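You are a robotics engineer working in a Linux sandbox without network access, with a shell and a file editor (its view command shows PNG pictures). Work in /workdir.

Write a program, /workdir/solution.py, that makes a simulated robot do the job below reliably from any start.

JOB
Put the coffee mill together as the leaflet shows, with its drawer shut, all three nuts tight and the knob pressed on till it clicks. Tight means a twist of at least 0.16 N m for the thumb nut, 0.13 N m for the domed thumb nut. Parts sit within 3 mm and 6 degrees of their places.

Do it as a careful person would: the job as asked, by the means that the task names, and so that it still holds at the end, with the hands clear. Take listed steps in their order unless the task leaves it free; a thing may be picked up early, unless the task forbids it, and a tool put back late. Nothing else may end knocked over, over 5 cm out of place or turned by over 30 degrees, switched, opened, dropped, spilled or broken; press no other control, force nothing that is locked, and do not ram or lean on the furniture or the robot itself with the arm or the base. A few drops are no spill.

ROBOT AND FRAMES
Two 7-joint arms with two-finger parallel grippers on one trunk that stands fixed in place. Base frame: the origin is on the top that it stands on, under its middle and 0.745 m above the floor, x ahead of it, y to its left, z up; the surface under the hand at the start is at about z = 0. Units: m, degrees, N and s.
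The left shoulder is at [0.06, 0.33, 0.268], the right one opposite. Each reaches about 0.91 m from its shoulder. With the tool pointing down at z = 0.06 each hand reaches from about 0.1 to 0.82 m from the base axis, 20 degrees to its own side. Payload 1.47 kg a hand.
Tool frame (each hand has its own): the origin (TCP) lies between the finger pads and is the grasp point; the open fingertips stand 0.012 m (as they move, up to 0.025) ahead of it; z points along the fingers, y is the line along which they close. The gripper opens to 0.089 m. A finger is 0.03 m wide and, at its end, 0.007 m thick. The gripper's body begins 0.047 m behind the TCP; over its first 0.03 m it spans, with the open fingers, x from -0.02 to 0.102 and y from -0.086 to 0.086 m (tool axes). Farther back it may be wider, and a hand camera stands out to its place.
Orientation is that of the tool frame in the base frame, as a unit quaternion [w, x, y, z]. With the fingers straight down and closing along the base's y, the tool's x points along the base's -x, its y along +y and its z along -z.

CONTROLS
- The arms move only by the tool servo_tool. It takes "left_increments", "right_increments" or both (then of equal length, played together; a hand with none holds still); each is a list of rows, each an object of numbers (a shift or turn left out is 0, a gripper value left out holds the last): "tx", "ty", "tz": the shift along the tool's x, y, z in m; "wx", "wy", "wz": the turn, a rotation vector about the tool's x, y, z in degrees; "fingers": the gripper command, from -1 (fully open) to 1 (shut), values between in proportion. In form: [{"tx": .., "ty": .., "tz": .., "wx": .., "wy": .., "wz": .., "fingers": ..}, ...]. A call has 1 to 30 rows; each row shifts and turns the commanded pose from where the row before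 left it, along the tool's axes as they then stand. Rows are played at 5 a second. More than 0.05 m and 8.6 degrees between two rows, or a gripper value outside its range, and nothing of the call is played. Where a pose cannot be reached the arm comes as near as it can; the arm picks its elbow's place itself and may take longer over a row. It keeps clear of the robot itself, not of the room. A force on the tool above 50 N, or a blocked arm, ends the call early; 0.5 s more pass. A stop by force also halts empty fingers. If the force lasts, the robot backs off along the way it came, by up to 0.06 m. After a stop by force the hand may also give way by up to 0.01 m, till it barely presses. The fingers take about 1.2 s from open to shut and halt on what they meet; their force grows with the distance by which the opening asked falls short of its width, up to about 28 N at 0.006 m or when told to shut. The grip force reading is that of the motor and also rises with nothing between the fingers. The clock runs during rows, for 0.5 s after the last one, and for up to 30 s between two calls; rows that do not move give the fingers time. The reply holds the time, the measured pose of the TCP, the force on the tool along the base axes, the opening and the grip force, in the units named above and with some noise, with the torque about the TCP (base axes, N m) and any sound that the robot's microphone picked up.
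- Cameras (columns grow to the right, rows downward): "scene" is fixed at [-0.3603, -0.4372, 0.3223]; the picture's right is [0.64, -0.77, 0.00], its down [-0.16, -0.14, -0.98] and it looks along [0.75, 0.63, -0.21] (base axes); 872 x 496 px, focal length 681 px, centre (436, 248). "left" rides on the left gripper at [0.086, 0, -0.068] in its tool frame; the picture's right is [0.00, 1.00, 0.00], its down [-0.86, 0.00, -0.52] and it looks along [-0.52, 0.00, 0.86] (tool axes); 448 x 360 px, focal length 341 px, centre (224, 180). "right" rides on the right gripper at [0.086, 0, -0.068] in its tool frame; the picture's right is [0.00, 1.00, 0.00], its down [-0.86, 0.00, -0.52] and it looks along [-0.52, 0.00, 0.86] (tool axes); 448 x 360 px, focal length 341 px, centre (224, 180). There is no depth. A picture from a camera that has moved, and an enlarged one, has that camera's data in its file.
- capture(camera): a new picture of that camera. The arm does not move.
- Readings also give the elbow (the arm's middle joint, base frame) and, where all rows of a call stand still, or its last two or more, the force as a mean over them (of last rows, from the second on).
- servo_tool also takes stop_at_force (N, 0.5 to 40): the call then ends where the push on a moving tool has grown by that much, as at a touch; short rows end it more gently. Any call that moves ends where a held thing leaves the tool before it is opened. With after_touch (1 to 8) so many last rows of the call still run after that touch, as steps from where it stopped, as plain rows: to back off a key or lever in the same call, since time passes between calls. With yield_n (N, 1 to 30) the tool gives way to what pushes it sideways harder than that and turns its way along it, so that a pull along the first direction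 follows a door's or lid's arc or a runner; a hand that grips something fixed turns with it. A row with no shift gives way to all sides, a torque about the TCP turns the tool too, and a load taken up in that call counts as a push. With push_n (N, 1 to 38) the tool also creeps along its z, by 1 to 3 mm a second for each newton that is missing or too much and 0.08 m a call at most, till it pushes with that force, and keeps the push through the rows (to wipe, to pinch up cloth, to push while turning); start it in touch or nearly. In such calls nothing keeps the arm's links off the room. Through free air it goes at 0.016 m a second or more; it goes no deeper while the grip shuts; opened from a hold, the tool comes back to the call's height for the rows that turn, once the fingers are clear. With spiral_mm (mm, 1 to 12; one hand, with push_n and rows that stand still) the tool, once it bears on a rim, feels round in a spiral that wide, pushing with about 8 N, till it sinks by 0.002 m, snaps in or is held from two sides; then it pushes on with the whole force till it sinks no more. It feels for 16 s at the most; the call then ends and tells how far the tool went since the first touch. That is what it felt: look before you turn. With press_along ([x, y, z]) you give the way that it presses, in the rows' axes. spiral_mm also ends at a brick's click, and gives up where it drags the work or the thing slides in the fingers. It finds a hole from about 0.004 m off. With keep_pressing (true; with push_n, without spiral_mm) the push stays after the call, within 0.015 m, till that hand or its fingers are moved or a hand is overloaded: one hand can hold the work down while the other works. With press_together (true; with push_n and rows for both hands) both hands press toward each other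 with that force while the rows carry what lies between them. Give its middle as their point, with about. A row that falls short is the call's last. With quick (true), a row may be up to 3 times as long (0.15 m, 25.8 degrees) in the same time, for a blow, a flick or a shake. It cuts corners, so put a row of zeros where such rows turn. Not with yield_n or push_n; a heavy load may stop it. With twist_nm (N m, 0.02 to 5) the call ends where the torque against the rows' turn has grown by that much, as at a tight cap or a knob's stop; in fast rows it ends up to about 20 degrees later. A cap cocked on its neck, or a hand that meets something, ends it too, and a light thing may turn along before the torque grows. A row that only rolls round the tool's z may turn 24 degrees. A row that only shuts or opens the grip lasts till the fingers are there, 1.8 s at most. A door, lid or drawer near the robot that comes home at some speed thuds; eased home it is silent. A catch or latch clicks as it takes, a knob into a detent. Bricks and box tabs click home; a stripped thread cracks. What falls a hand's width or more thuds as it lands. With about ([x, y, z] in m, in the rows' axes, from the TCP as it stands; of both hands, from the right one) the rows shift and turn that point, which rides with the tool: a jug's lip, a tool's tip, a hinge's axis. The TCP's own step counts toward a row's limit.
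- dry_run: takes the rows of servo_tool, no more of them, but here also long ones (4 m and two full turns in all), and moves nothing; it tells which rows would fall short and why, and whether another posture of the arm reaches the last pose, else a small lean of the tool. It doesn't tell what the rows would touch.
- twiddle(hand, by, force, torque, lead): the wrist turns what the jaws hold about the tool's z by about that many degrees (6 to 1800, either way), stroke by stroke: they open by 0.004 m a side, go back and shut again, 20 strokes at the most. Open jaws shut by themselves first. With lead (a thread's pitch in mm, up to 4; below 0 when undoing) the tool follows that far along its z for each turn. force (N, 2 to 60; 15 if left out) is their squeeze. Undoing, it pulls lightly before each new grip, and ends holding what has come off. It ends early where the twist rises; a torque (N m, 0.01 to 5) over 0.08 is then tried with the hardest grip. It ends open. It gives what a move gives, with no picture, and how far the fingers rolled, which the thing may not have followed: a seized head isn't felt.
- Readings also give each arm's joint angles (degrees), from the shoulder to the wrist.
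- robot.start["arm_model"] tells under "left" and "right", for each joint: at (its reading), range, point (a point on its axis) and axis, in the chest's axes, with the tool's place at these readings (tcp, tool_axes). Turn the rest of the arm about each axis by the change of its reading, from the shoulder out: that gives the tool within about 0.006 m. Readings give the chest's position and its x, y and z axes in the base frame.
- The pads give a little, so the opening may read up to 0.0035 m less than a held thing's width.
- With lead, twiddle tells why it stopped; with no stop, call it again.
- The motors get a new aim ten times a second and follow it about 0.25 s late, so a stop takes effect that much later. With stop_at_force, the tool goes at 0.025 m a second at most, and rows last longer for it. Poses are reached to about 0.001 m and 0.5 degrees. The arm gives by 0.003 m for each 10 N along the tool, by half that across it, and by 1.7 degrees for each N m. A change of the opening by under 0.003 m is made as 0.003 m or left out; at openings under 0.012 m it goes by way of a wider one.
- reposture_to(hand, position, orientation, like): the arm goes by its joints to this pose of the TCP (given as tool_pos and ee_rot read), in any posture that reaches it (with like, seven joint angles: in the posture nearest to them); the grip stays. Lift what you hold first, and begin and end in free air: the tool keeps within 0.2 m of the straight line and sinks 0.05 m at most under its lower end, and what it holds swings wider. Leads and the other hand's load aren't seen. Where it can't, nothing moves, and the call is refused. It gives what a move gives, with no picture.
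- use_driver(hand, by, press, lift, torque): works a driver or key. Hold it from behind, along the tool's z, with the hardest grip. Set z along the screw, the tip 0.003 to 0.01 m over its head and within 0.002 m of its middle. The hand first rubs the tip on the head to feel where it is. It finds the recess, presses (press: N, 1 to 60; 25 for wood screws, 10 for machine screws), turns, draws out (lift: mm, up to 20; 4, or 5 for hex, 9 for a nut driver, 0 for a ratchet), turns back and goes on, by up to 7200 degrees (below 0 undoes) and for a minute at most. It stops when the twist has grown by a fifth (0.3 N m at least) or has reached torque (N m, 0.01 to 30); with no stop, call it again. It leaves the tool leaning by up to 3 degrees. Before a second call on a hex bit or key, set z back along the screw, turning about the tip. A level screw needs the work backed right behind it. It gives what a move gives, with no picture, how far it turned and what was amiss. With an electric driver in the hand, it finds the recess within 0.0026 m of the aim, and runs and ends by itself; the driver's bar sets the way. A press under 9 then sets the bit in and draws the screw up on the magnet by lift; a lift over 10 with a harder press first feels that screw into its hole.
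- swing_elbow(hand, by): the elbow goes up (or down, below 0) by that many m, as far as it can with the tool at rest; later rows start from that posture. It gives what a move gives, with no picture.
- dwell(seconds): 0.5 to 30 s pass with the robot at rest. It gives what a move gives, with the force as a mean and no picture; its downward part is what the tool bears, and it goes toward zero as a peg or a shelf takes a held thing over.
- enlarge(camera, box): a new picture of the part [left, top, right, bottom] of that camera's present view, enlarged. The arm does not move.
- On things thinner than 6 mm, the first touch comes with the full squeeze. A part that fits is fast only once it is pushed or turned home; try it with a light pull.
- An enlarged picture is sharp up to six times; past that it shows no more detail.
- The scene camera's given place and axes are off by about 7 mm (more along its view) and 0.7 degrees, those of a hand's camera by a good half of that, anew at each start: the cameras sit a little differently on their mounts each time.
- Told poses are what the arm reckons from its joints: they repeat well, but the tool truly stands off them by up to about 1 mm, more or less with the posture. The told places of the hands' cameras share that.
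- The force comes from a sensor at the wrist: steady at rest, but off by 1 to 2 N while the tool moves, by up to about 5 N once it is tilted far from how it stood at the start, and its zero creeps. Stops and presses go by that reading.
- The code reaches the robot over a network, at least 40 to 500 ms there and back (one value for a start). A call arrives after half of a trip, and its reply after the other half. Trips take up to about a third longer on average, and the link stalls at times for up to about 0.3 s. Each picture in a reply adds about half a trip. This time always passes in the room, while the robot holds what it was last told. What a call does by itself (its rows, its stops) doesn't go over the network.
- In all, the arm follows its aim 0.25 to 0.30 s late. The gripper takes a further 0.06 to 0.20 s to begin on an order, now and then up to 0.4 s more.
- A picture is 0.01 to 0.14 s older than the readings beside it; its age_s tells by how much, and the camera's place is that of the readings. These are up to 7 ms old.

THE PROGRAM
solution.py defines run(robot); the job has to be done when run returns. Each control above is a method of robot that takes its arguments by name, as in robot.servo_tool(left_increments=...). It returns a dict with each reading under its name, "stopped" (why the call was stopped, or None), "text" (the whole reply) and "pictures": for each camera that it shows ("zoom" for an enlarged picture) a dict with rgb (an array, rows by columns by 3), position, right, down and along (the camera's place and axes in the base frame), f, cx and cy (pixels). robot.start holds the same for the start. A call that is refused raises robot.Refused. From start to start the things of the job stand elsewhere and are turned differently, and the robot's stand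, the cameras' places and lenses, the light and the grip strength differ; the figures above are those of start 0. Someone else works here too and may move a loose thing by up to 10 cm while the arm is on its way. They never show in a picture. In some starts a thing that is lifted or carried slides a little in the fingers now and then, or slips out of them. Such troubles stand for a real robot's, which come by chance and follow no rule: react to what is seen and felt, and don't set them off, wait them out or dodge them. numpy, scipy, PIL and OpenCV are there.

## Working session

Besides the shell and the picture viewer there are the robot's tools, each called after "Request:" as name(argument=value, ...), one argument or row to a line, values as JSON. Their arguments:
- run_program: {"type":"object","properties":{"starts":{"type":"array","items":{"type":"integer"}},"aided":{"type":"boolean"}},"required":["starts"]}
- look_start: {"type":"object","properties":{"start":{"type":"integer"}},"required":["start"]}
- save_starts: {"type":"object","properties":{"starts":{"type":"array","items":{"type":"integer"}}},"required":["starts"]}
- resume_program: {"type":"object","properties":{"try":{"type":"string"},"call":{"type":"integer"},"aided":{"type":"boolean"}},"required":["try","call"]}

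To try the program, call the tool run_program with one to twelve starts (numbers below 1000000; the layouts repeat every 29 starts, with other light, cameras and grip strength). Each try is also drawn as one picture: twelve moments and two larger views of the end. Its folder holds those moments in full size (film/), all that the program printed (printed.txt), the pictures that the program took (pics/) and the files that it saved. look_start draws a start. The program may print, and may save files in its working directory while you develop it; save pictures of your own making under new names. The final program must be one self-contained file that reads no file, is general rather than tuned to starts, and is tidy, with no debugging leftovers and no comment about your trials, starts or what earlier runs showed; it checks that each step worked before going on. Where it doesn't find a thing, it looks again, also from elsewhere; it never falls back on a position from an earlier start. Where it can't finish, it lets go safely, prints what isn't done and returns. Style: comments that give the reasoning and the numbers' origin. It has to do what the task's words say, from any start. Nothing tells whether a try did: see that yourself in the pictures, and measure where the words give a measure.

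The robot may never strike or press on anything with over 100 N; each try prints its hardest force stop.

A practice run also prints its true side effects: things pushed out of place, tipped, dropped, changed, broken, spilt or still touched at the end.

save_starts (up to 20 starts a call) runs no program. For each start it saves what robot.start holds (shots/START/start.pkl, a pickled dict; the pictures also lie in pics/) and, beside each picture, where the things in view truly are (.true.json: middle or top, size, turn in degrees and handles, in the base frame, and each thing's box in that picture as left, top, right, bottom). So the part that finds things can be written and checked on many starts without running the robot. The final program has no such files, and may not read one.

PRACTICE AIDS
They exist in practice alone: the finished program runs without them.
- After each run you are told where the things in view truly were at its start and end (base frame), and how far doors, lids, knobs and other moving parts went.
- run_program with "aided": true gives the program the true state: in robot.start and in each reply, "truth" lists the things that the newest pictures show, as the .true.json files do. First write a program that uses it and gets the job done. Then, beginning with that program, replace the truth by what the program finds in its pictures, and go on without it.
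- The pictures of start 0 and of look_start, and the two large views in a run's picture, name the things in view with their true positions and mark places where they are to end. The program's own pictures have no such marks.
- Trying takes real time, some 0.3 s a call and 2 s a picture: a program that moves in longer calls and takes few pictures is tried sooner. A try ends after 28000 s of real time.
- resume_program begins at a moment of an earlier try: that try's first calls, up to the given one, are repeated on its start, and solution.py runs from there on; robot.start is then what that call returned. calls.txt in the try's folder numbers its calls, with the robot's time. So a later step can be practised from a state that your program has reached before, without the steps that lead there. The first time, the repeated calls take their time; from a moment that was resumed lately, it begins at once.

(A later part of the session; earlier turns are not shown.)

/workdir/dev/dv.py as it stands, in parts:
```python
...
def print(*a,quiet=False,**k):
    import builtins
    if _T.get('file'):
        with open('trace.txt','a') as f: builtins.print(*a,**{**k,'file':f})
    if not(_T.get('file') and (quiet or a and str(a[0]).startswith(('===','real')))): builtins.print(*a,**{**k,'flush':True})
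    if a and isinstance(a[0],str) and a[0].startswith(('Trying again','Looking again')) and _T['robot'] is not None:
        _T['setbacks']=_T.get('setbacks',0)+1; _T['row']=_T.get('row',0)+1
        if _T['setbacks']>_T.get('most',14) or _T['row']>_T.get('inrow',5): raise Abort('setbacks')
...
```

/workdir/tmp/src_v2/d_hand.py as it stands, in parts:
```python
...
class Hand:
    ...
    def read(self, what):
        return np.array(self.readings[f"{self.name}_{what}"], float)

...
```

View /workdir/tmp/m.png

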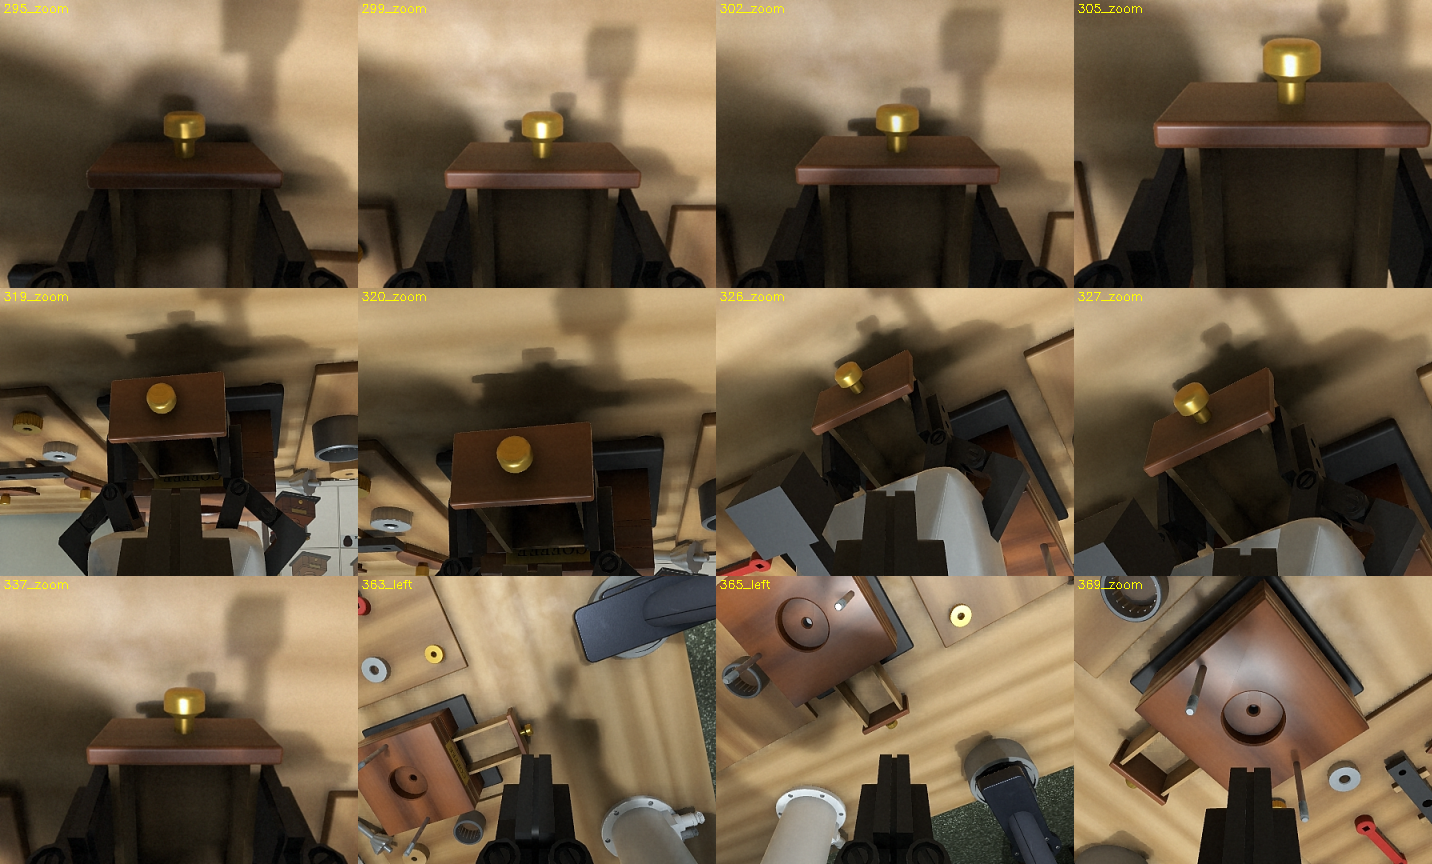

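```bash
cd /workdir && for d in runs/03[3-9]_start*; do f=$d/trace.txt; [ -f $f ] || f=$d/printed.txt; python3 - $f <<'E'
import sys,re
L=open(sys.argv[1]).read().split('\n'); out=[]
for i,l in enumerate(L):
    if ' before turning' in l:
        m=re.search(r'turning (\S+) \[(.*?)\]',l); z=m.group(2).split()[2]
        tw=[]
        for k in L[i+1:]:
            if 'twiddle' not in k: break
            tw.append(k)
        sunk=re.search(r'\[(.*?)\]',tw[-1]).group(1).split()[2] if tw else '-'
        nuts=re.findall(r"\('nut', \[\d+, -?\d+, (1\d\d)\]",tw[-1]) if tw else ''
        out.append(f"{z}>{sunk} {'/'.join(nuts)}")
print(sys.argv[1].split('/')[1],' | '.join(out))
E
done; grep -h twiddle runs/039_start138/trace.txt | cut -c1-330 | head -12; grep -c twiddle runs/040_start406/calls.txt; grep -n -A1 -B1 twiddle runs/040_start406/calls.txt | grep -A1 -B1 twiddle | awk '{printf "%s:%s ", $2,$4}' | cut -c1-1500
```

```text
033_start55 5.2>-5.3 138 | 5.9>-8.5 138/137 | 0.7>-1.9 138/137 | 0.5>-0.3 138/137 | 3.8>-5.4 138/137/165
033_start58 6.>-5.8 138 | 6.2>-8.5 137/138 | 0.5>-3.4 137/137 | 0.2>-0.4 137/137 | 5.>-5.1 137/137/165
033_start70 
033_start89 5.9>-4.9 138 | 5.6>-4.8 137/138 | 0.2>-1.3 137/137 | -0.2>0.2 137/137 | 5.7>-6.3 137/137/165
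034_start70 
035_start44 5.1>-4.8 138 | 6.1>-5.2 138/137 | 0.6>-1. 138/137 | -0.2>-0. 138/137 | 4.1>-4.7 138/137/165
035_start64 6.3>-7.1 137 | 5.4>-8.1 137/137 | -0.2>-0.3 137/137 | -0.5>0.4 137/137 | 5.5>-4.9 137/137/165
035_start66 5.6>-0.4 142 | 4.7>-4.1 138 | 5.8>-8. 137/138 | 2.3>-1.3 137/137 | -1.2>-1.2 137/137 | 4.7>-5. 137/137/165
035_start99 5.9>-4.2 138 | 6.1>-8.1 138/137 | 0.5>-0.4 137/137 | -0.9>-0.7 137/137 | 4.8>-5.3 137/137/165
036_start119 
036_start120 
036_start121 
036_start126 
037_start117 5.8>-6.7 138 | 5.7>-7.9 138/137 | 1.>-1.3 137/137 | -0.9>-0.1 137/137 | 5.7>-6.3 137/137/165
037_start125 5.7>-5.6 138 | 6.>-7.1 137/138
037_start134 6.1>-6.8 137 | 5.7>-7.7 137/137 | 0.9>-0.4 137/137 | -1.1>-0.6 137/137 | 4.8>-5.6 137/137/165
037_start140 5.3>-6. 138 | 5.5>-4.4 137/138 | 1.1>0. 137/137 | -0.4>-0. 137/137 | 5.>-5.5 137/137/165
038_start127 6.5>-3.8 137 | 5.3>-5.3 137/137 | -0.>-0.8 137/137 | -0.8>-0.9 137/137 | 4.8>-4.7 137/137/165
038_start129 5.3>-5. 138 | 6.2>-7.4 138/137 | 1.3>-2. 137/137 | 0.4>-1.3 137/137 | 4.6>-6. 137/137/165
038_start135 6.>-5. 138 | 6.>-8.8 138/137 | 0.9>-0.5 137/137 | -0.5>0.5 137/137 | 5.4>-6.1 137/137/165
038_start154 6.>-4.7 138 | 6.1>-6.3 138/137 | 0.3>-1.4 137/137 | -0.1>-0.3 137/137 | 5.>-6.2 137/137/165
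039_start137 6.>-5.4 138 | 6.5>-5.9 138/137 | 0.6>-0.4 137/137 | -0.1>-3.1 137/137 | 5.>-5.3 137/137/165
039_start138 5.1>-5.3 138 | 6.3>-7.1 137/138 | 1.6>-1.1 137/138 | 0.>-0. 137/138 | 4.4>-3.2 137/138/165
039_start139 5.5>-5.8 138 | 5.8>-8.8 138/137 | 0.6>-2. 137/137 | 0.1>-0.8 137/137 | 4.8>-4.9 137/137/165
039_start141 7.1>-5.8 137 | 4.7>-4.6 137/137 | -0.>-2.1 137/137 | -0.1>-0.3 137/137 | 5.4>-4.6 137/165
#886 twiddle None [ 0.3 -0.1 -2.8] -178 35.1 [1.3 0.1 0.7] ['fingers rolled: 720.0', 'strokes: 5'] [('case', [340, 190, 71], -90.0), ('nut', [320, 70, 17], 112.0), ('nut', [348, 245, 141], -149.0), ('nut', [204, -64, 10], -117.0)] 
#891 twiddle None [ 0.1 -0.  -4.6] -179 35.1 [0.9 0.6 0.8] ['fingers rolled: 720.0', 'strokes: 6'] [('case', [340, 190, 71], -90.0), ('nut', [320, 70, 17], 112.0), ('nut', [348, 245, 139], -150.0), ('nut', [204, -64, 10], -117.0)] 
#893 twiddle None [ 0.1  0.4 -5.3] 173 35.1 [0.7 0.5 1.1] ['fingers rolled: 188.0', 'strokes: 2'] [('case', [340, 190, 71], -90.0), ('nut', [320, 70, 17], 112.0), ('nut', [348, 245, 138], 21.0), ('nut', [204, -64, 10], -117.0)] 
#1015 twiddle None [ 0.4  0.4 -2.4] -58 36.0 [-0.6 -0.6 -0.7] ['fingers rolled: 720.0', 'strokes: 5'] [('case', [340, 190, 71], -90.0), ('nut', [348, 135, 141], 55.0), ('nut', [348, 245, 138], 21.0), ('nut', [204, -64, 10], -117.0)] 
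#1020 twiddle None [ 0.2 -0.  -4.4] -59 36.0 [-0.3 -0.6 -0.6] ['fingers rolled: 720.0', 'strokes: 6'] [('case', [340, 190, 71], -90.0), ('nut', [348, 135, 139], 54.0), ('nut', [348, 245, 138], 21.0), ('nut', [204, -64, 10], -117.0)] 
#1021 twiddle None [ 0.3  0.1 -6.6] -60 36.0 [-0.6 -0.8 -0.9] ['fingers rolled: 720.0', 'strokes: 6'] [('case', [340, 190, 71], -90.0), ('nut', [348, 135, 137], 52.0), ('nut', [348, 245, 138], 21.0), ('nut', [204, -64, 10], -117.0)] 
#1023 twiddle the twist at the wrist rose to the torque asked for [ 0.5 -0.1 -7.1] -45 36.3 [-0.3 -0.5 -0.8] ['fingers rolled: 138.0', 'strokes: 4'] [('case', [340, 190, 71], -90.0), ('nut', [348, 135, 137], -92.0), ('nut', [348, 245, 138], 22.0), ('nut', [204, -64, 10], -117.0)] 
#1040 twiddle the twist at the wrist rose to the torque asked for [-0.3  0.4 -1.1] -86 36.0 [1.5 0.6 1.2] ['fingers rolled: 251.0', 'strokes: 3'] [('case', [340, 190, 71], -90.0), ('nut', [348, 135, 137], -91.0), ('nut', [348, 245, 138], 122.0), ('nut', [204, -64, 10], -117.0)] 
#1068 twiddle the twist at the wrist rose to the torque asked for [ 0.3 -0.1 -0. ] 43 36.3 [-0.4 -0.6 -0.7] ['fingers rolled: 16.0', 'strokes: 2'] [('case', [340, 190, 71], -90.0), ('nut', [348, 135, 137], -91.0), ('nut', [348, 245, 138], 122.0), ('nut', [204, -64, 10], -117.0)] 
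#1493 twiddle None [ 0.2 -0.1 -1.8] -124 33.6 [1.9 0.2 1.8] ['fingers rolled: 720.0', 'strokes: 6'] [('case', [340, 190, 71], -90.0), ('nut', [348, 135, 137], -91.0), ('nut', [348, 245, 138], 122.0), ('nut', [348, 190, 168], 101.0)] 
#1498 twiddle None [ 0.2  0.4 -2.2] -125 32.4 [2.  0.  1.8] ['fingers rolled: 720.0', 'strokes: 6'] [('case', [340, 190, 71], -90.0), ('nut', [348, 135, 137], -91.0), ('nut', [348, 245, 138], 122.0), ('nut', [348, 190, 166], 106.0)] 
#1503 twiddle None [-0.3  0.4 -2.8] -125 32.4 [ 2.  -0.1  1.6] ['fingers rolled: 720.0', 'strokes: 5'] [('case', [340, 190, 71], -90.0), ('nut', [348, 135, 137], -91.0), ('nut', [348, 245, 138], 122.0), ('nut', [348, 190, 165], 108.0)] 
12
1284.6:servo_tool 1347.1:twiddle 1394.0:twiddle 1395.9:servo_tool : 1479.5:servo_tool 1520.9:twiddle 1522.2:servo_tool : 1526.1:servo_tool 1577.4:twiddle 1578.7:servo_tool 1629.6:twiddle 1630.8:servo_tool 1656.7:twiddle 1658.5:servo_tool : 1677.5:servo_tool 1696.3:twiddle 1698.2:servo_tool : 1727.5:servo_tool 1739.4:twiddle 1741.3:servo_tool : 2206.3:servo_tool 2257.5:twiddle 2258.8:servo_tool : 2262.7:servo_tool 2313.0:twiddle 2314.3:servo_tool : 2318.2:servo_tool 2368.3:twiddle 2369.6:servo_tool : 2373.4:servo_tool 2385.9:twiddle 2387.8:servo_tool 
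```

```bash
cd /workdir; ls; ls src dev; wc -l src/*.py
```

```text
dev
pics
runs
shots
solution.py
src
start0
tmp
dev:
__pycache__
build.py
cfg.json
collect1.py
dv.py
ex.py
ex_reach.py
full.py
lint.py
mock.py
mockall.sh
t70.py

src:
a_geom.py
b_parts.py
c_vision.py
d_hand.py
e_find.py
f_grip.py
g_work.py
h_job.py
   289 src/a_geom.py
   122 src/b_parts.py
   282 src/c_vision.py
   287 src/d_hand.py
   368 src/e_find.py
   224 src/f_grip.py
   600 src/g_work.py
   598 src/h_job.py
  2770 total
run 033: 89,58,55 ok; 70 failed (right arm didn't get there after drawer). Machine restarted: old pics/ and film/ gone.
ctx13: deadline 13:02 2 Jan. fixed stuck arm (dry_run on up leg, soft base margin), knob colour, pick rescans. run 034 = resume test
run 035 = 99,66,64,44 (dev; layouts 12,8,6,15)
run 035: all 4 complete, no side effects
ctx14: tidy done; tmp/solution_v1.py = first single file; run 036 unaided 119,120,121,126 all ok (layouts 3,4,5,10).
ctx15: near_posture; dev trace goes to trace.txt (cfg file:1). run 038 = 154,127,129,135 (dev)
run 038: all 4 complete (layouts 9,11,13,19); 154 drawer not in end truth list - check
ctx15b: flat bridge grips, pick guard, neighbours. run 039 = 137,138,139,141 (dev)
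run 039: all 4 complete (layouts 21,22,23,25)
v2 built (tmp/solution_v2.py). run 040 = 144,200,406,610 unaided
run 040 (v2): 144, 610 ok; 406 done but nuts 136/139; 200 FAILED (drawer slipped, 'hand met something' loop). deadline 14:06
```

```bash
cd /workdir; cat src/h_job.py
```

```text
# ---------------------------------------------------------------------------------------------
# The job.
# ---------------------------------------------------------------------------------------------
CRANK_HEADING = -90.0  # in the mill's frame: along the bridge, to the right as seen from the drawer
TRIES = 20             # for each part; setting it down to take it anew counts as one
SNUG = 0.05            # N m: clear of a free thread's drag, and under the 0.08 from which twiddle grips hard
TIGHT = {NUT: 0.22, DOME: 0.19}  # N m: 0.06 over what is asked, for the sensor's drift
PITCH = 1.0            # of all three threads


class Job(Bench):
    def __init__(self, robot):
        super().__init__(robot)
        (self.drawer, self.spindle, _, self.hopper, self.bridge, *self.nuts, _, _, _,
         self.crank, self.dome, self.knob) = self.scene.parts
        self.finishes = {DRAWER: self.shut_drawer, NUT: self.tighten_nuts, DOME: self.tighten_dome,
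                         KNOB: self.press_knob}

    def in_mill(self, part):
        return inv(self.scene.case.pose) @ part.pose

    def squared(self, part):
        """The mill's axes at the origin of a round part, in that part's frame."""
        return turn(-rotvec(self.in_mill(part)))

    def crank_at(self, to):
        """The crank's pose when it lies level on the spindle with that heading in the mill's frame."""
        return self.spindle.pose @ self.squared(self.spindle) @ shift(z=89.6) @ turn(Z, to)

    def seat_for(self, part):
        """The heights follow from the parts' sizes.  Each way begins clear above all that the part goes over."""
        case, shape = self.scene.case, part.shape
        taken = [other.due for other in self.scene.mill[1:] if other.shape is shape]

        def lowered(base, places, high, low, rim, **more):
            return Seat(base, places, [(0, 0, high + 25), (0, 0, high), (0, 0, low)], rim, **more)

        if shape is DRAWER:
            # It is let go a third of the way in, where the slot holds it and the hand is still clear of the case.
            way = [(-40, 0, 40), (-40, 0, 20), (-40, 0, 1.2), (0, 0, 1.2)]
            return Seat(case, [shift(-CASE_HALF - 61.5, 0, PLINTH_TOP)], way)
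        if shape is SPINDLE:
            return lowered(case, any_way_round(shift(z=52.6)), 45, 17, 13.7)
        if shape is RING:
            return lowered(case, any_way_round(shift(z=66.3)), 108, 28, 13.7)
        if shape is HOPPER:
            return lowered(case, any_way_round(shift(z=CASE_TOP)), 95, 18, 14.3)
        if shape is BRIDGE:
            # It follows the hopper as far as its holes allow, which leaves both lids the same room.
            over = shift(np.clip(self.in_mill(self.hopper)[0, 3], -0.5, 0.5), 0, 122)
            return lowered(case, [over @ turn(Z, spin) for spin in (0, 180)], 55, 23, 20)
        if shape is NUT:
            posts = [y for y in (-POST_Y, POST_Y) if not any(y * due[1, 3] > 0 for due in taken)]
            places = [place for y in posts for place in any_way_round(shift(0, y, 130))]
            return lowered(case, places, 38, 10, 6, rest=6.0)
        if shape is LID:
            # It has about 0.8 mm of play toward the bridge and as much in the hopper's rim, so it goes midway.
            # Tipped by 10 degrees, round side first, it has 1.3 mm more on the side of the rim.
            sides = [spin for spin in (0, 180) if not any(turn(Z, spin)[0, 0] * due[0, 0] > 0 for due in taken)]
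            bridge = self.in_mill(self.bridge)
            midway = self.squared(self.hopper) @ shift((bridge - self.in_mill(self.hopper))[0, 3] / 2, 0, 34.8)
            places = [midway @ turn(Z, wrap(heading(bridge[:, 0]), 180) + spin) for spin in sides]
            lean = shift(0.7) @ spun(np.eye(4), (43, 0, 7.2), 10 * Y)
            return lowered(self.hopper, places, 42, 13, 6.5, beyond=0.0, lean=lean, beside=[self.bridge])
        if shape is WHEEL:
            return lowered(self.spindle, any_way_round(shift(z=77.4)), 50, 38, 12.4)
        if shape is CRANK:
            # A loose crank sags, unless it lies along the bridge, where a thumb nut bears it.
            to = min((CRANK_HEADING, -CRANK_HEADING), key=lambda to: self.holder_for(to)[0] + 4 * (to != CRANK_HEADING))
            return lowered(self.spindle, [inv(self.spindle.pose) @ self.crank_at(to)], 38, 26, 11.7)
        if shape is DOME:
            return lowered(self.spindle, any_way_round(shift(z=101.2)), 28, 10, 5, rest=5.8)
        return lowered(self.crank, any_way_round(shift(CRANK_ARM, 0, 11)), 36, 15, 10.5, rest=1.5)

    # ---- bringing a part to its seat ----

    def keep_off(self):
        """Nothing is set down where the drawer has yet to pass."""
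        if self.drawer.due is not None:
            return []
        seat = self.seat_for(self.drawer)
        return [(DRAWER, seat.pose(0, step)) for step in seat.way]

    def carry(self, part, seat, plan):
        hand = plan.hand
        if not hand.part:
            self.pick(part, plan)
        try:
            self.hover(hand, seat, plan.index)
        except Setback:
            part.failures.append((hand, (seat.pose(plan.index) if hand.part else plan.start) @ plan.grip))
            raise
        if seat.beside:
            seat.places = self.seat_for(part).places
        (self.slide_in if part is self.drawer and seat.base in self.scene.mill else self.lower)(hand, seat, plan.index)
        self.let_go(hand)
        part.failures = []
        if seat.base not in self.scene.mill:
            self.look_again(part)

    def bring(self, part):
        """Puts the part on the mill, or else does what makes that possible next time."""
        if part is self.crank and part.middle[2] < CASE_TOP and not any(hand.part for hand in self.hands):
            self.set_square()
        seat, planner = self.seat_for(part), self.planner(part)
        plan = planner.plan(seat)
        # An awkward grip, or one that keeps failing, is worse than setting the part down to take it anew.
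        limit = plan.cost - 2 if plan and len(part.failures) < 3 else COSTLIEST
        if limit > 4 and not self.in_the_way(part, seat):
            aside, moving = self.resting_plan(planner, self.keep_off(), limit, seat)
            if moving:
                trace("setting down", aside.pose(moving.index)[:3, 3], tilt_of(aside.pose(moving.index)), plan and plan.cost)
                return self.carry(part, aside, moving)
        if not plan:
            return self.make_room(part, seat)
        trace("to seat", part.name, round(plan.cost, 1), "tilt", round(angle((seat.pose(plan.index) @ plan.grip)[:3, 2], -Z)))
        for hand in self.hands:
            hand.heard = ""
        self.carry(part, seat, plan)
        part.due = inv(self.scene.case.pose) @ seat.base.pose @ seat.places[plan.index]
        if part in (self.hopper, self.bridge):
            self.centre(part, plan.hand)

    def centre(self, part, hand):
        """The nuts will clamp the hopper and the bridge, and a lid has under 2 mm of play between the two.

        So if either is off, the fingers that have just let it go come back and shut a little aside.
        """
        tool, opening = hand.pose @ shift(z=STAND_OFF), hand.opening
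        for _ in range(3):
            pictures = self.look_at_mill(hand, apply(self.hopper.pose, 42 * Z), 75)
            for thing in dict.fromkeys((self.hopper, part)):
                sure, pose = self.measure(thing, pictures, (2, 2, 1, 0.01, 0.01, 2))
                if sure < 0.5:
                    return
                thing.pose = pose
            off = self.in_mill(part)[0, 3] - (part is self.bridge) * self.in_mill(self.hopper)[0, 3]
            trace("centring", part.name, round(sure, 2), off, self.in_mill(part)[:3, 3], self.in_mill(self.hopper)[:3, 3], show=(pictures, [(part.shape, part.pose)]))
            if abs(off) < 0.45:
                return
            tool = shift(-off * self.scene.case.pose[:3, 0]) @ tool
            hand.move(tool @ shift(z=-STAND_OFF))
            hand.feel(tool, 5.0, 5.0)
            hand.align(tool, 0.2)
            hand.open_to(0)
            hand.open_to(opening)
            hand.move(tool @ shift(z=-STAND_OFF), step=12.0)

    def loose(self, but):
        return [part for part in self.scene.parts if part.pose is not None and part.due is None and part is not but]

    def in_the_way(self, part, seat):
        sweep = seat.sweep(0, part.shape.skin[:700], 8)
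        return [other for other in self.loose(part) if gap_aside(sweep, [(other.shape, other.pose)]) < 18]

    def make_room(self, part, seat):
        """Sets aside what lies in the way to the seat or close by the part, or else pushes the part into the open."""
        def from_above(thing):
            return apply(thing.pose, thing.shape.skin[:300])[:, :2]

        def neighbours(nearest, farthest):
            return [other for other in sorted(room, key=room.get) if nearest <= room[other] < farthest]

        room = {other: KDTree(from_above(part)).query(from_above(other))[0].min() for other in self.loose(part)}
        held = [hand.part for hand in self.hands if hand.part]
        for other in held or self.in_the_way(part, seat) + neighbours(0, 35) + [None] + neighbours(35, 90):
            if other:
                keep_off = self.keep_off() + [(part.shape, part.pose)] * (other is not part)
                aside, moving = self.resting_plan(self.planner(other), keep_off)
                if moving:
                    trace("making room", other.name, aside.pose(moving.index)[:3, 3])
                    return self.carry(other, aside, moving)
            if not held and other not in neighbours(0, 90) and self.nudge(other or part):
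                return None
        if not held:
            part.lose()
        raise Setback(f"no way was found to handle the {part.name}")

    def pushes(self, part):
        """Shifts along the table that would bring the part into the open, the best first."""
        solids, body = self.scene.solids(part), apply(part.pose, part.shape.skin[:700])
        solids += self.keep_off() if part is not self.drawer else []
        room, options = min(0.0, gap(body + 1.5 * Z, solids)), []
        for bearing, far in itertools.product(range(0, 360, 15), (45, 75)):
            by = far * turn(Z, bearing)[:3, 0]
            end = part.middle + by
            # It may roll on a little, so there has to be bare wood ahead of it.
            if on_map(self.scene.bare, np.array([end, end + 30 * unit(by)])).all():
                if all(gap(body + 1.5 * Z + t * by, solids) > room - 1 for t in np.linspace(0, 1, 12)):
                    tools = [shift(end) @ turn(Z, spin) @ DOWN for spin in (0, 90, 180, 270)]
                    strain = min(hand.strain(tool) for hand in self.hands for tool in tools)
                    ring = end + (part.shape.radius + 5) * np.array([pose[:3, 0] for pose in any_way_round(np.eye(4))])
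                    crowded = np.mean([gap_aside(point[None], solids) < 12 for point in ring])
                    cloth = max((on_map(heap.shape.inside, end) for heap in self.scene.heaps), default=-np.inf)
                    cost = min(strain, 4) + 10 * crowded + far / 100 + max(0, cloth + part.shape.radius + 45) / 10
                    options.append((cost, bearing, by))
        return [by for cost, _, by in sorted(options, key=lambda option: option[:2]) if cost < 6]

    def nudge(self, part):
        """Pushes a part that can't be gripped where it lies with the shut fingers.  Tells whether there was a way."""
        if part.middle[2] > CASE_TOP:
            return False
        body, floor = apply(part.pose, part.shape.skin), lowest(part.shape, part.pose)
        for by in self.pushes(part)[:20]:
            frame, ways = shift(part.middle) @ turn(Z, heading(by)), []
            ahead = apply(inv(frame), body)
            manners = itertools.product((0, -20, 20), (0, -20, 20, -40, 40), range(0, 360, 90), (0.3, 0.9))
            for lean, aside, spin, height in manners:
                tool = turn(X, aside) @ turn(Y, lean) @ turn(Z, spin) @ DOWN @ shift(z=-tip_ahead(0))
                # The tips are below the part's middle, and start 5 mm behind all of it that lies in their lane.
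                tool = shift(z=(floor - part.middle[2]) * (1 - height) - apply(tool, hull(0))[:, 2].min()) @ tool
                points = apply(tool, hull(0))
                x, y, _ = points[points[:, 2] < ahead[:, 2].max() + 3].T
                lane = ahead[(y.min() - 4 < ahead[:, 1]) & (ahead[:, 1] < y.max() + 4)]
                tool = frame @ shift(lane[:, 0].min(initial=0) - x.max() - 5) @ tool
                ways.append([shift(z=STAND_OFF) @ tool, tool, shift(by + 5 * unit(by)) @ tool])
            cost, hand, way = self.best_way(ways, 0, [part])
            trace("nudge", part.name, by, cost, hand and angle(way[1][:3, 2], -Z))
            if cost < 5:
                hand, way = self.begin([way], 0, [part], None)
                if not hand.feel(way[1], 5.0, 5.0):
                    hand.feel(way[2], 8.0, 4.0)
                part.pose = shift((hand.pose - way[1])[:3, 3] * [1, 1, 0]) @ part.pose
                hand.move(shift(z=STAND_OFF) @ hand.pose, step=12.0)
                hand.open_to(FULL_OPEN)
                self.look_again(part)
                return True
        return False

    def slide_in(self, hand, seat, index):
        """The drawer has 1.5 mm of headroom, so its height is found by setting its end on the plinth."""
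        before, inward = seat.pose(index, seat.way[2]) @ inv(hand.hold), seat.base.pose[:3, 0]
        hand.align(shift(z=5) @ before)
        hand.feel(shift(z=-5) @ before, 2.5, 1.0)
        trace("plinth", (hand.pose - before)[:3, 3], hand.read("wrist_force"))
        start = shift(z=hand.pose[2, 3] + 1.0 - before[2, 3]) @ before
        end = shift(-seat.way[2][0, 3] * inward) @ start
        hand.align(start)
        hand.feel(end, 4.0)
        trace("slid", (hand.pose - end)[:3, 3], hand.read("wrist_force"))
        if (end - hand.pose)[:3, 3] @ inward > 8:
            hand.part.failures.append((hand, end))
            hand.doubt = True
            hand.move(start, 5.0)
            raise Setback("the drawer doesn't go in")
        hand.feel(shift(z=-4) @ hand.pose, 2.5, 1.0)

    def measure_square(self):
        """How far the spindle has to be turned for its square to lie along the bridge."""
        spindle, blockers = self.spindle, self.scene.blockers(self.spindle)
        pictures = self.look_closer(apply(spindle.pose, SQUARE.middle), 14, blockers)
        reaches, slack = (2, 1.2, 0.8, 0.5, 0.3, 0.2), (2, 2, 2, 0.1, 0.1, 20)
        poses = [fit(SQUARE, spindle.pose @ turn(Z, by), pictures, reaches, slack, blockers) for by in range(0, 90, 10)]
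        sure, pose = likeliest((agreement(SQUARE, pose, pictures, blockers, 0.2), pose) for pose in poses)
        trace("square", (pose - spindle.pose)[:3, 3], [(round(heading(p[:, 0]) % 90), round(agreement(SQUARE, p, pictures, blockers, 0.2), 2)) for p in poses], show=(pictures, [(SQUARE, pose)]))
< truncated lines 256-325 >
...nd[:3, 3], hand.read("wrist_force"))
        drawer.pose = shift(min(0.0, (hand.pose - end)[:3, 3] @ inward + 2.0) * inward) @ case.pose @ drawer.due
        hand.move(shift(-8 * inward) @ hand.pose, step=8.0)
        hand.move(shift(-10 * inward + 70 * Z) @ hand.pose)
        hand.open_to(FULL_OPEN)
        return None

    def turning_ways(self, nut):
        """The fingers come down to the foot of the knurl, and turn by up to 120 degrees either way."""
        site = nut.sites[0]
        depth = site.band / 2 + (1.0 if nut.shape is NUT else -1.5)
        grip = shift(nut.pose[:3, 3]) @ site.pose @ shift(z=depth - tip_ahead(site.width))
        return [[tool @ shift(z=-STAND_OFF), tool, tool @ turn(Z, 120), tool, tool @ turn(Z, -120)]
                for tool in any_way_round(grip)]

    def screw_down(self, nut, torque, hands=None):
        """Turns the nut till the twist has risen to that torque.  If that is SNUG, it stops just short of its seat."""
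        hand, way = self.begin(self.turning_ways(nut), nut.sites[0].width + 13, [nut], hands)
        pictures, = self.look_sideways(hand, [(nut.middle, 22)])
        sure, pose = self.measure(nut, pictures, (3, 3, 3, 4, 4, 0.01))
        trace("before turning", round(sure, 2), (inv(self.scene.case.pose @ nut.due) @ pose)[:3, 3], round(tilt_of(pose), 1), show=(pictures, [(nut.shape, pose)]))
        if sure < 0.4 or norm((pose - nut.pose)[:2, 3]) > 3 or tilt_of(pose) > 12:
            hand.move(hand.pose @ shift(z=-20))
            self.inspect(nut)
            raise Setback(f"the {nut.name} isn't where it was")
        tool = shift(apply(pose, nut.shape.middle) - nut.middle) @ way[1]
        nut.pose = pose
        hand.move(tool @ shift(z=-STAND_OFF), step=15.0)
        hand.feel(tool, 5.0, 5.0)
        turns = (self.in_mill(nut) - nut.due)[2, 3] / PITCH + (2.5 if torque > SNUG else -0.6)
        sunk, stopped = 0.0, ""
        while turns > 0.1 and "torque asked" not in stopped:
            # The hand drifts by a few tenths of a mm in each turn, so it is set right after every second one.
            hand.align(shift(z=-sunk) @ tool @ turn(Z, rotvec(inv(tool) @ hand.pose)[2]))
            reply = hand.call("twiddle", hand=hand.name, by=360.0 * min(turns, 2), lead=PITCH, torque=torque)
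            stopped, sunk = reply["stopped"] or "", (tool - hand.pose)[2, 3]
            turns -= 1 if stopped else 2
            trace("twiddle", reply["stopped"], (hand.pose - tool)[:3, 3], round(hand.roll(hand.pose)), hand.opening, hand.read("wrist_force"), [l for l in reply["text"].split("truth")[0].split("\n") if l.startswith(("fingers", "strokes", "sound"))], truth_of(nut.name))
        nut.pose = shift(z=-min(sunk, (self.in_mill(nut) - nut.due)[2, 3])) @ nut.pose
        hand.move(hand.pose @ shift(z=-STAND_OFF), step=12.0)
        if torque > SNUG and "torque asked" not in stopped:
            raise Setback(f"the {nut.name} didn't get tight")
        return hand

    def tighten_nuts(self, nut):
        """A nut that is tightened alone tips the bridge up, so the first is only run down till the second is tight."""
        first, second = self.nuts
        if nut is first:
            return self.screw_down(nut, SNUG)
        self.screw_down(second, TIGHT[NUT])
        self.inspect(first, self.screw_down(first, TIGHT[NUT]))
        return self.screw_down(second, TIGHT[NUT])  # the first may have taken some of its load

    def measure_crank(self):
        """The heading of the crank on the mill.  It may have been turned any way."""
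        blockers = self.scene.blockers(self.crank, self.knob if self.knob.due is not None else None)
        pictures = self.look_closer(self.crank_at(0)[:3, 3], 92, [])
        self.measure_case(pictures, self.crank, self.knob)
        poses = sorted((self.crank_at(to) for to in range(0, 360, 3)),
                       key=lambda pose: -scan(CRANK, pose, np.zeros((1, 3)), pictures, 2.0, blockers)[0])
        sure, pose = settle(CRANK, poses[:4], pictures, blockers, (3, 3, 3, 4, 4, 6))
        trace("crank", round(sure, 2), heading((inv(self.scene.case.pose) @ pose)[:, 0]), tilt_of(pose), truth_of("crank"), show=(pictures, [(CRANK, pose)]))
        if sure < 0.35:
            raise Setback("the crank wasn't made out")
        self.crank.pose = pose
        if self.knob.due is not None:
            self.knob.pose = pose @ shift(CRANK_ARM, 0, 11)
        return heading(self.in_mill(self.crank)[:, 0])

    def point_crank(self):
        """Turns the crank to its heading with the fingers loosely astride its arm."""
        for _ in range(4):
            by = wrap(CRANK_HEADING - self.measure_crank())
            if abs(by) < 2.1:  # 3 mm at the knob
                return
            ways = []
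            for spin, total in itertools.product((0, 180), (by, by - np.copysign(360, by))):
                # The fingers have 1.2 mm of play each side, which is 1.2 degrees at their outer edges.
                arc = np.linspace(0, total + np.copysign(1.2, total), int(abs(total) / 8) + 2)
                fork = shift(41, 0, 4.5) @ turn(Z, spin) @ DOWN @ shift(z=-tip_ahead(14))
                tools = [self.crank_at(CRANK_HEADING - by + t) @ fork for t in arc]
                ways.append([tools[0] @ shift(z=-STAND_OFF), *tools])
            hand, way = self.begin(ways, 20, [self.crank, self.knob])
            hand.align(way[0])
            hand.feel(way[1], 5.0, 5.0)
            hand.open_to(14)
            hand.servo(rows_along([hand.pose, *way[1:]]) + [{}, {}], stop_at_force=8.0)
            hand.open_to(20)
            hand.move(hand.pose @ shift(z=-STAND_OFF), step=12.0)
        raise Setback("the crank doesn't stay as it is turned")

    def holder_for(self, to):
        """The cost, the hand, its way and its opening for stopping the crank when that has this heading.

        The fingers stand astride the crank's end or, shut, in its way.  They lean far over, so that
        the other hand has room to turn.
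        """
        dome = Thing("", DOME, self.crank_at(to) @ shift(z=11), self.dome.sites)
        turning, options = self.turning_ways(dome), [(np.inf, None, None, 0)]
        swept, end = [(PALM, way[1]) for way in turning[::2]], self.crank_at(to) @ shift(CRANK_ARM, 0, 7)
        for hand in self.hands:
            strain, turner, way = self.best_way(turning, 34, [self.dome, self.crank], [self.other(hand)])
            if not turner:
                continue
            other_arm = turner.joints.bones(turner.plain_posture(way[0]))
            for bearings, depth, opening in (((0, -15, 15), 9, 18.5), ((-90, -70, -110), -10, 0)):
                tips = DOWN @ shift(z=depth - tip_ahead(opening))
                tools = [end @ turn(Z, bearing) @ turn(Y, lean) @ turn(Z, spin) @ tips
                         for bearing, lean, spin in itertools.product(bearings, (55, 66, 78), (0, 180))]
                ways = [[tool @ shift(z=-30), tool] for tool in tools if hand.keeps_from(tool, other_arm)]
                cost, _, way = self.best_way(ways, opening, [self.crank], [hand], swept)
                options.append((strain + cost, hand, way, opening))
        return min(options, key=lambda option: option[0])

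    def tighten_dome(self, dome):
        """The spindle would turn along with the nut, so the other hand stops the crank."""
        cost, holder, way, opening = self.holder_for(self.measure_crank())
        if cost == np.inf:
            raise Setback("no hand can hold the crank")
        trace("holding", cost, holder.name, opening)
        self.park(self.other(holder))
        holder.open_to(opening and opening + 7)
        self.travel(holder, way[0])
        try:
            holder.align(way[0])
            holder.feel(way[1], 5.0, 5.0)
            holder.open_to(opening)
            hand = self.screw_down(dome, TIGHT[DOME], [self.other(holder)])
        finally:
            holder.open_to(opening and opening + 7)
            holder.move(holder.pose @ shift(z=-50), step=12.0)
            self.park(holder)
        return hand

    def press_knob(self, knob):
        """Presses with the shut fingers, harder and harder, till it clicks."""
        def clicked():
            return any(sound in hand.heard for hand in self.hands for sound in ("snap", "click"))

        top = shift(knob.pose[:3, 3]) @ shift(z=KNOB.high[2]) @ DOWN @ shift(z=PAD_END - tip_ahead(0))
        ways = [[tool @ shift(z=-15), tool @ shift(z=4)] for tool in any_way_round(top)]
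        hand, (_, end) = self.begin(ways, 0, [knob])
        hand.feel(end, 3.0, 2.0)
        trace("on knob", (hand.pose - top)[:3, 3], truth_of("knob"))
        for force in (14.0, 26.0, 38.0):
            hand.servo([{}] * 10, push_n=force)
            trace("pressed", force, (hand.pose - top)[:3, 3], hand.read("wrist_force"), [h.heard for h in self.hands], truth_of("knob"))
            if clicked():
                break
        # The arm gives under the push, so the first 10 mm or so of the way back only ease that.
        hand.servo(rows_along(between(hand.pose, hand.pose @ shift(z=-STAND_OFF - 10), 6.0)) + [{}, {}])
        hand.open_to(FULL_OPEN)
        self.measure_crank()
        if not clicked():
            self.inspect(knob)
            raise Setback("the knob didn't click")

    # ---- checking ----

    def misfit(self, part):
        """How far the part is from its place: the shift of its middle in the mill's frame, and the angle."""
        pose, due, middle = self.in_mill(part), part.due, part.shape.middle
        if part in (self.crank, self.knob):
            due = turn(Z, heading(apply(pose, middle)) - heading(apply(due, middle))) @ due
        return apply(pose, middle) - apply(due, middle), apart(pose, due)[1] if part.shape.period else tilt_of(pose)

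    def inspect(self, part, hand=None):
        """Makes sure by pictures that the part sits in its place.  Before it is taken off, a second look is taken."""
        scene, shape = self.scene, part.shape
        for near in ([True] if hand else []) + [False]:
            point = apply(part.pose, (-10, 0, 25)) if part is self.drawer and not near else part.middle
            if near:
                pictures = self.look_at_mill(hand, point, shape.radius + 10)
            else:
                shots = [(point, shape.radius + 14), (point, 130)]
                pictures, wide = self.look_twice(hand or self.hand_for(point), shots, scene.blockers(part))
                self.measure_case(wide)
            due = scene.case.pose @ part.due
            found = [self.measure(part, pictures, (3, 3, 3, 4, 4, 4), start) for start in (part.pose, due)]
            if not near and max(sure for sure, _ in found) < scene.SURE and part is not self.drawer:
                heights = lowest(shape, due) + np.array([-4, 24])  # it may hang askew on a rim
                found.append(recognise(shape, point[:2], pictures, (0, 30), scene.blockers(part), heights))
            sure, pose = likeliest(found)
            part.pose = pose if sure > 0.4 else part.pose
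            off, turned = self.misfit(part)
            trace("inspect", part.name, [round(f[0], 2) for f in found], off, round(turned, 1), truth_of(part.name), show=(pictures, [(shape, pose)]))
            # A crank sags by up to 6 degrees till its nut is tight.
            sag = part is self.crank and not self.dome.done
            if sure > 0.4 and norm(off) < 2.5 + 1.5 * sag and turned < 4.5 + 3.5 * sag:
                return
        if sure <= 0.4:
            part.lose()
        elif shape not in self.finishes or norm(off[1:] if part is self.drawer else off[:2]) > 3:
            part.due = None
        raise Setback(f"the {part.name} doesn't sit right")

    def fit_part(self, part):
        """One try at a step of the leaflet.  Tells whether it is done."""
        for other in self.scene.parts:
            # Whatever has gone astray may lie in the way.
            if other.pose is None and other.missed_at is not None and other is not part:
                point, other.missed_at = other.missed_at, None
                self.look_for(other, point)
        if part.pose is None:
            self.look_for(part, self.scene.case.middle if part.missed_at is None else part.missed_at)
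        if part.due is None:
            self.bring(part)
        if part.due is None:
            return False
        hand = min(self.hands, key=lambda hand: norm(hand.pose[:3, 3] - part.middle))
        self.inspect(part, self.finishes[part.shape](part) if part.shape in self.finishes else hand)
        if part in (self.dome, self.knob):
            self.point_crank()
        return True

    def assemble(self):
        """Takes the steps in order.  If a part has come off again, it goes back to that step.

        Any error counts as a setback, be it a refused call or a fit with nothing to go by, since a hand
        may be holding a part and a fresh look may well mend it.
        """
        tries, remedy = collections.Counter(), None
        while todo := [part for part in self.scene.parts if not part.done]:
            part = todo[0]
            tries[part] += 1
            if tries[part] > TRIES:
                return
            try:
                if remedy:
                    remedy()
                remedy = None
                part.done = self.fit_part(part)
                checkpoint(self, part)
            except Exception as setback:
                trace(fault(setback))
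                print(f"Trying again, as {setback}.")
                tries[part] += 4 * isinstance(setback, Lost)
                remedy = getattr(setback, "remedy", None)
            for part in self.scene.parts:
                part.done &= part.due is not None

    def stand_clear(self):
        """Sets down what is still held, and takes both hands out of the way."""
        for hand in sorted(self.hands, key=lambda hand: hand.pose[2, 3], reverse=True):
            for step in (self.set_aside, self.put_down, self.park):
                    if hand.part or step == self.park:
                        step(hand)

    def set_aside(self, hand):
        aside, moving = self.resting_plan(self.planner(hand.part), [])
        if moving:
            self.carry(hand.part, aside, moving)

    def put_down(self, hand):
        hand.feel(shift(z=-lowest(hand.part.shape, hand.part.pose) - 3) @ hand.pose, 4.0, 5.0)
        self.let_go(hand)


def run(robot):
    job = Job(robot)
    for _ in range(3):
        try:
            job.get_bearings()
        except Exception as setback:
            trace(fault(setback))
            print(f"Looking again, as {setback}.")
        else:
            checkpoint(job, None)
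            job.assemble()
            break
    job.stand_clear()
    left = [part.name for part in job.scene.parts if not part.done]
    print("Not fitted: " + ", ".join(left) + "." if left else "The mill is put together.")
```

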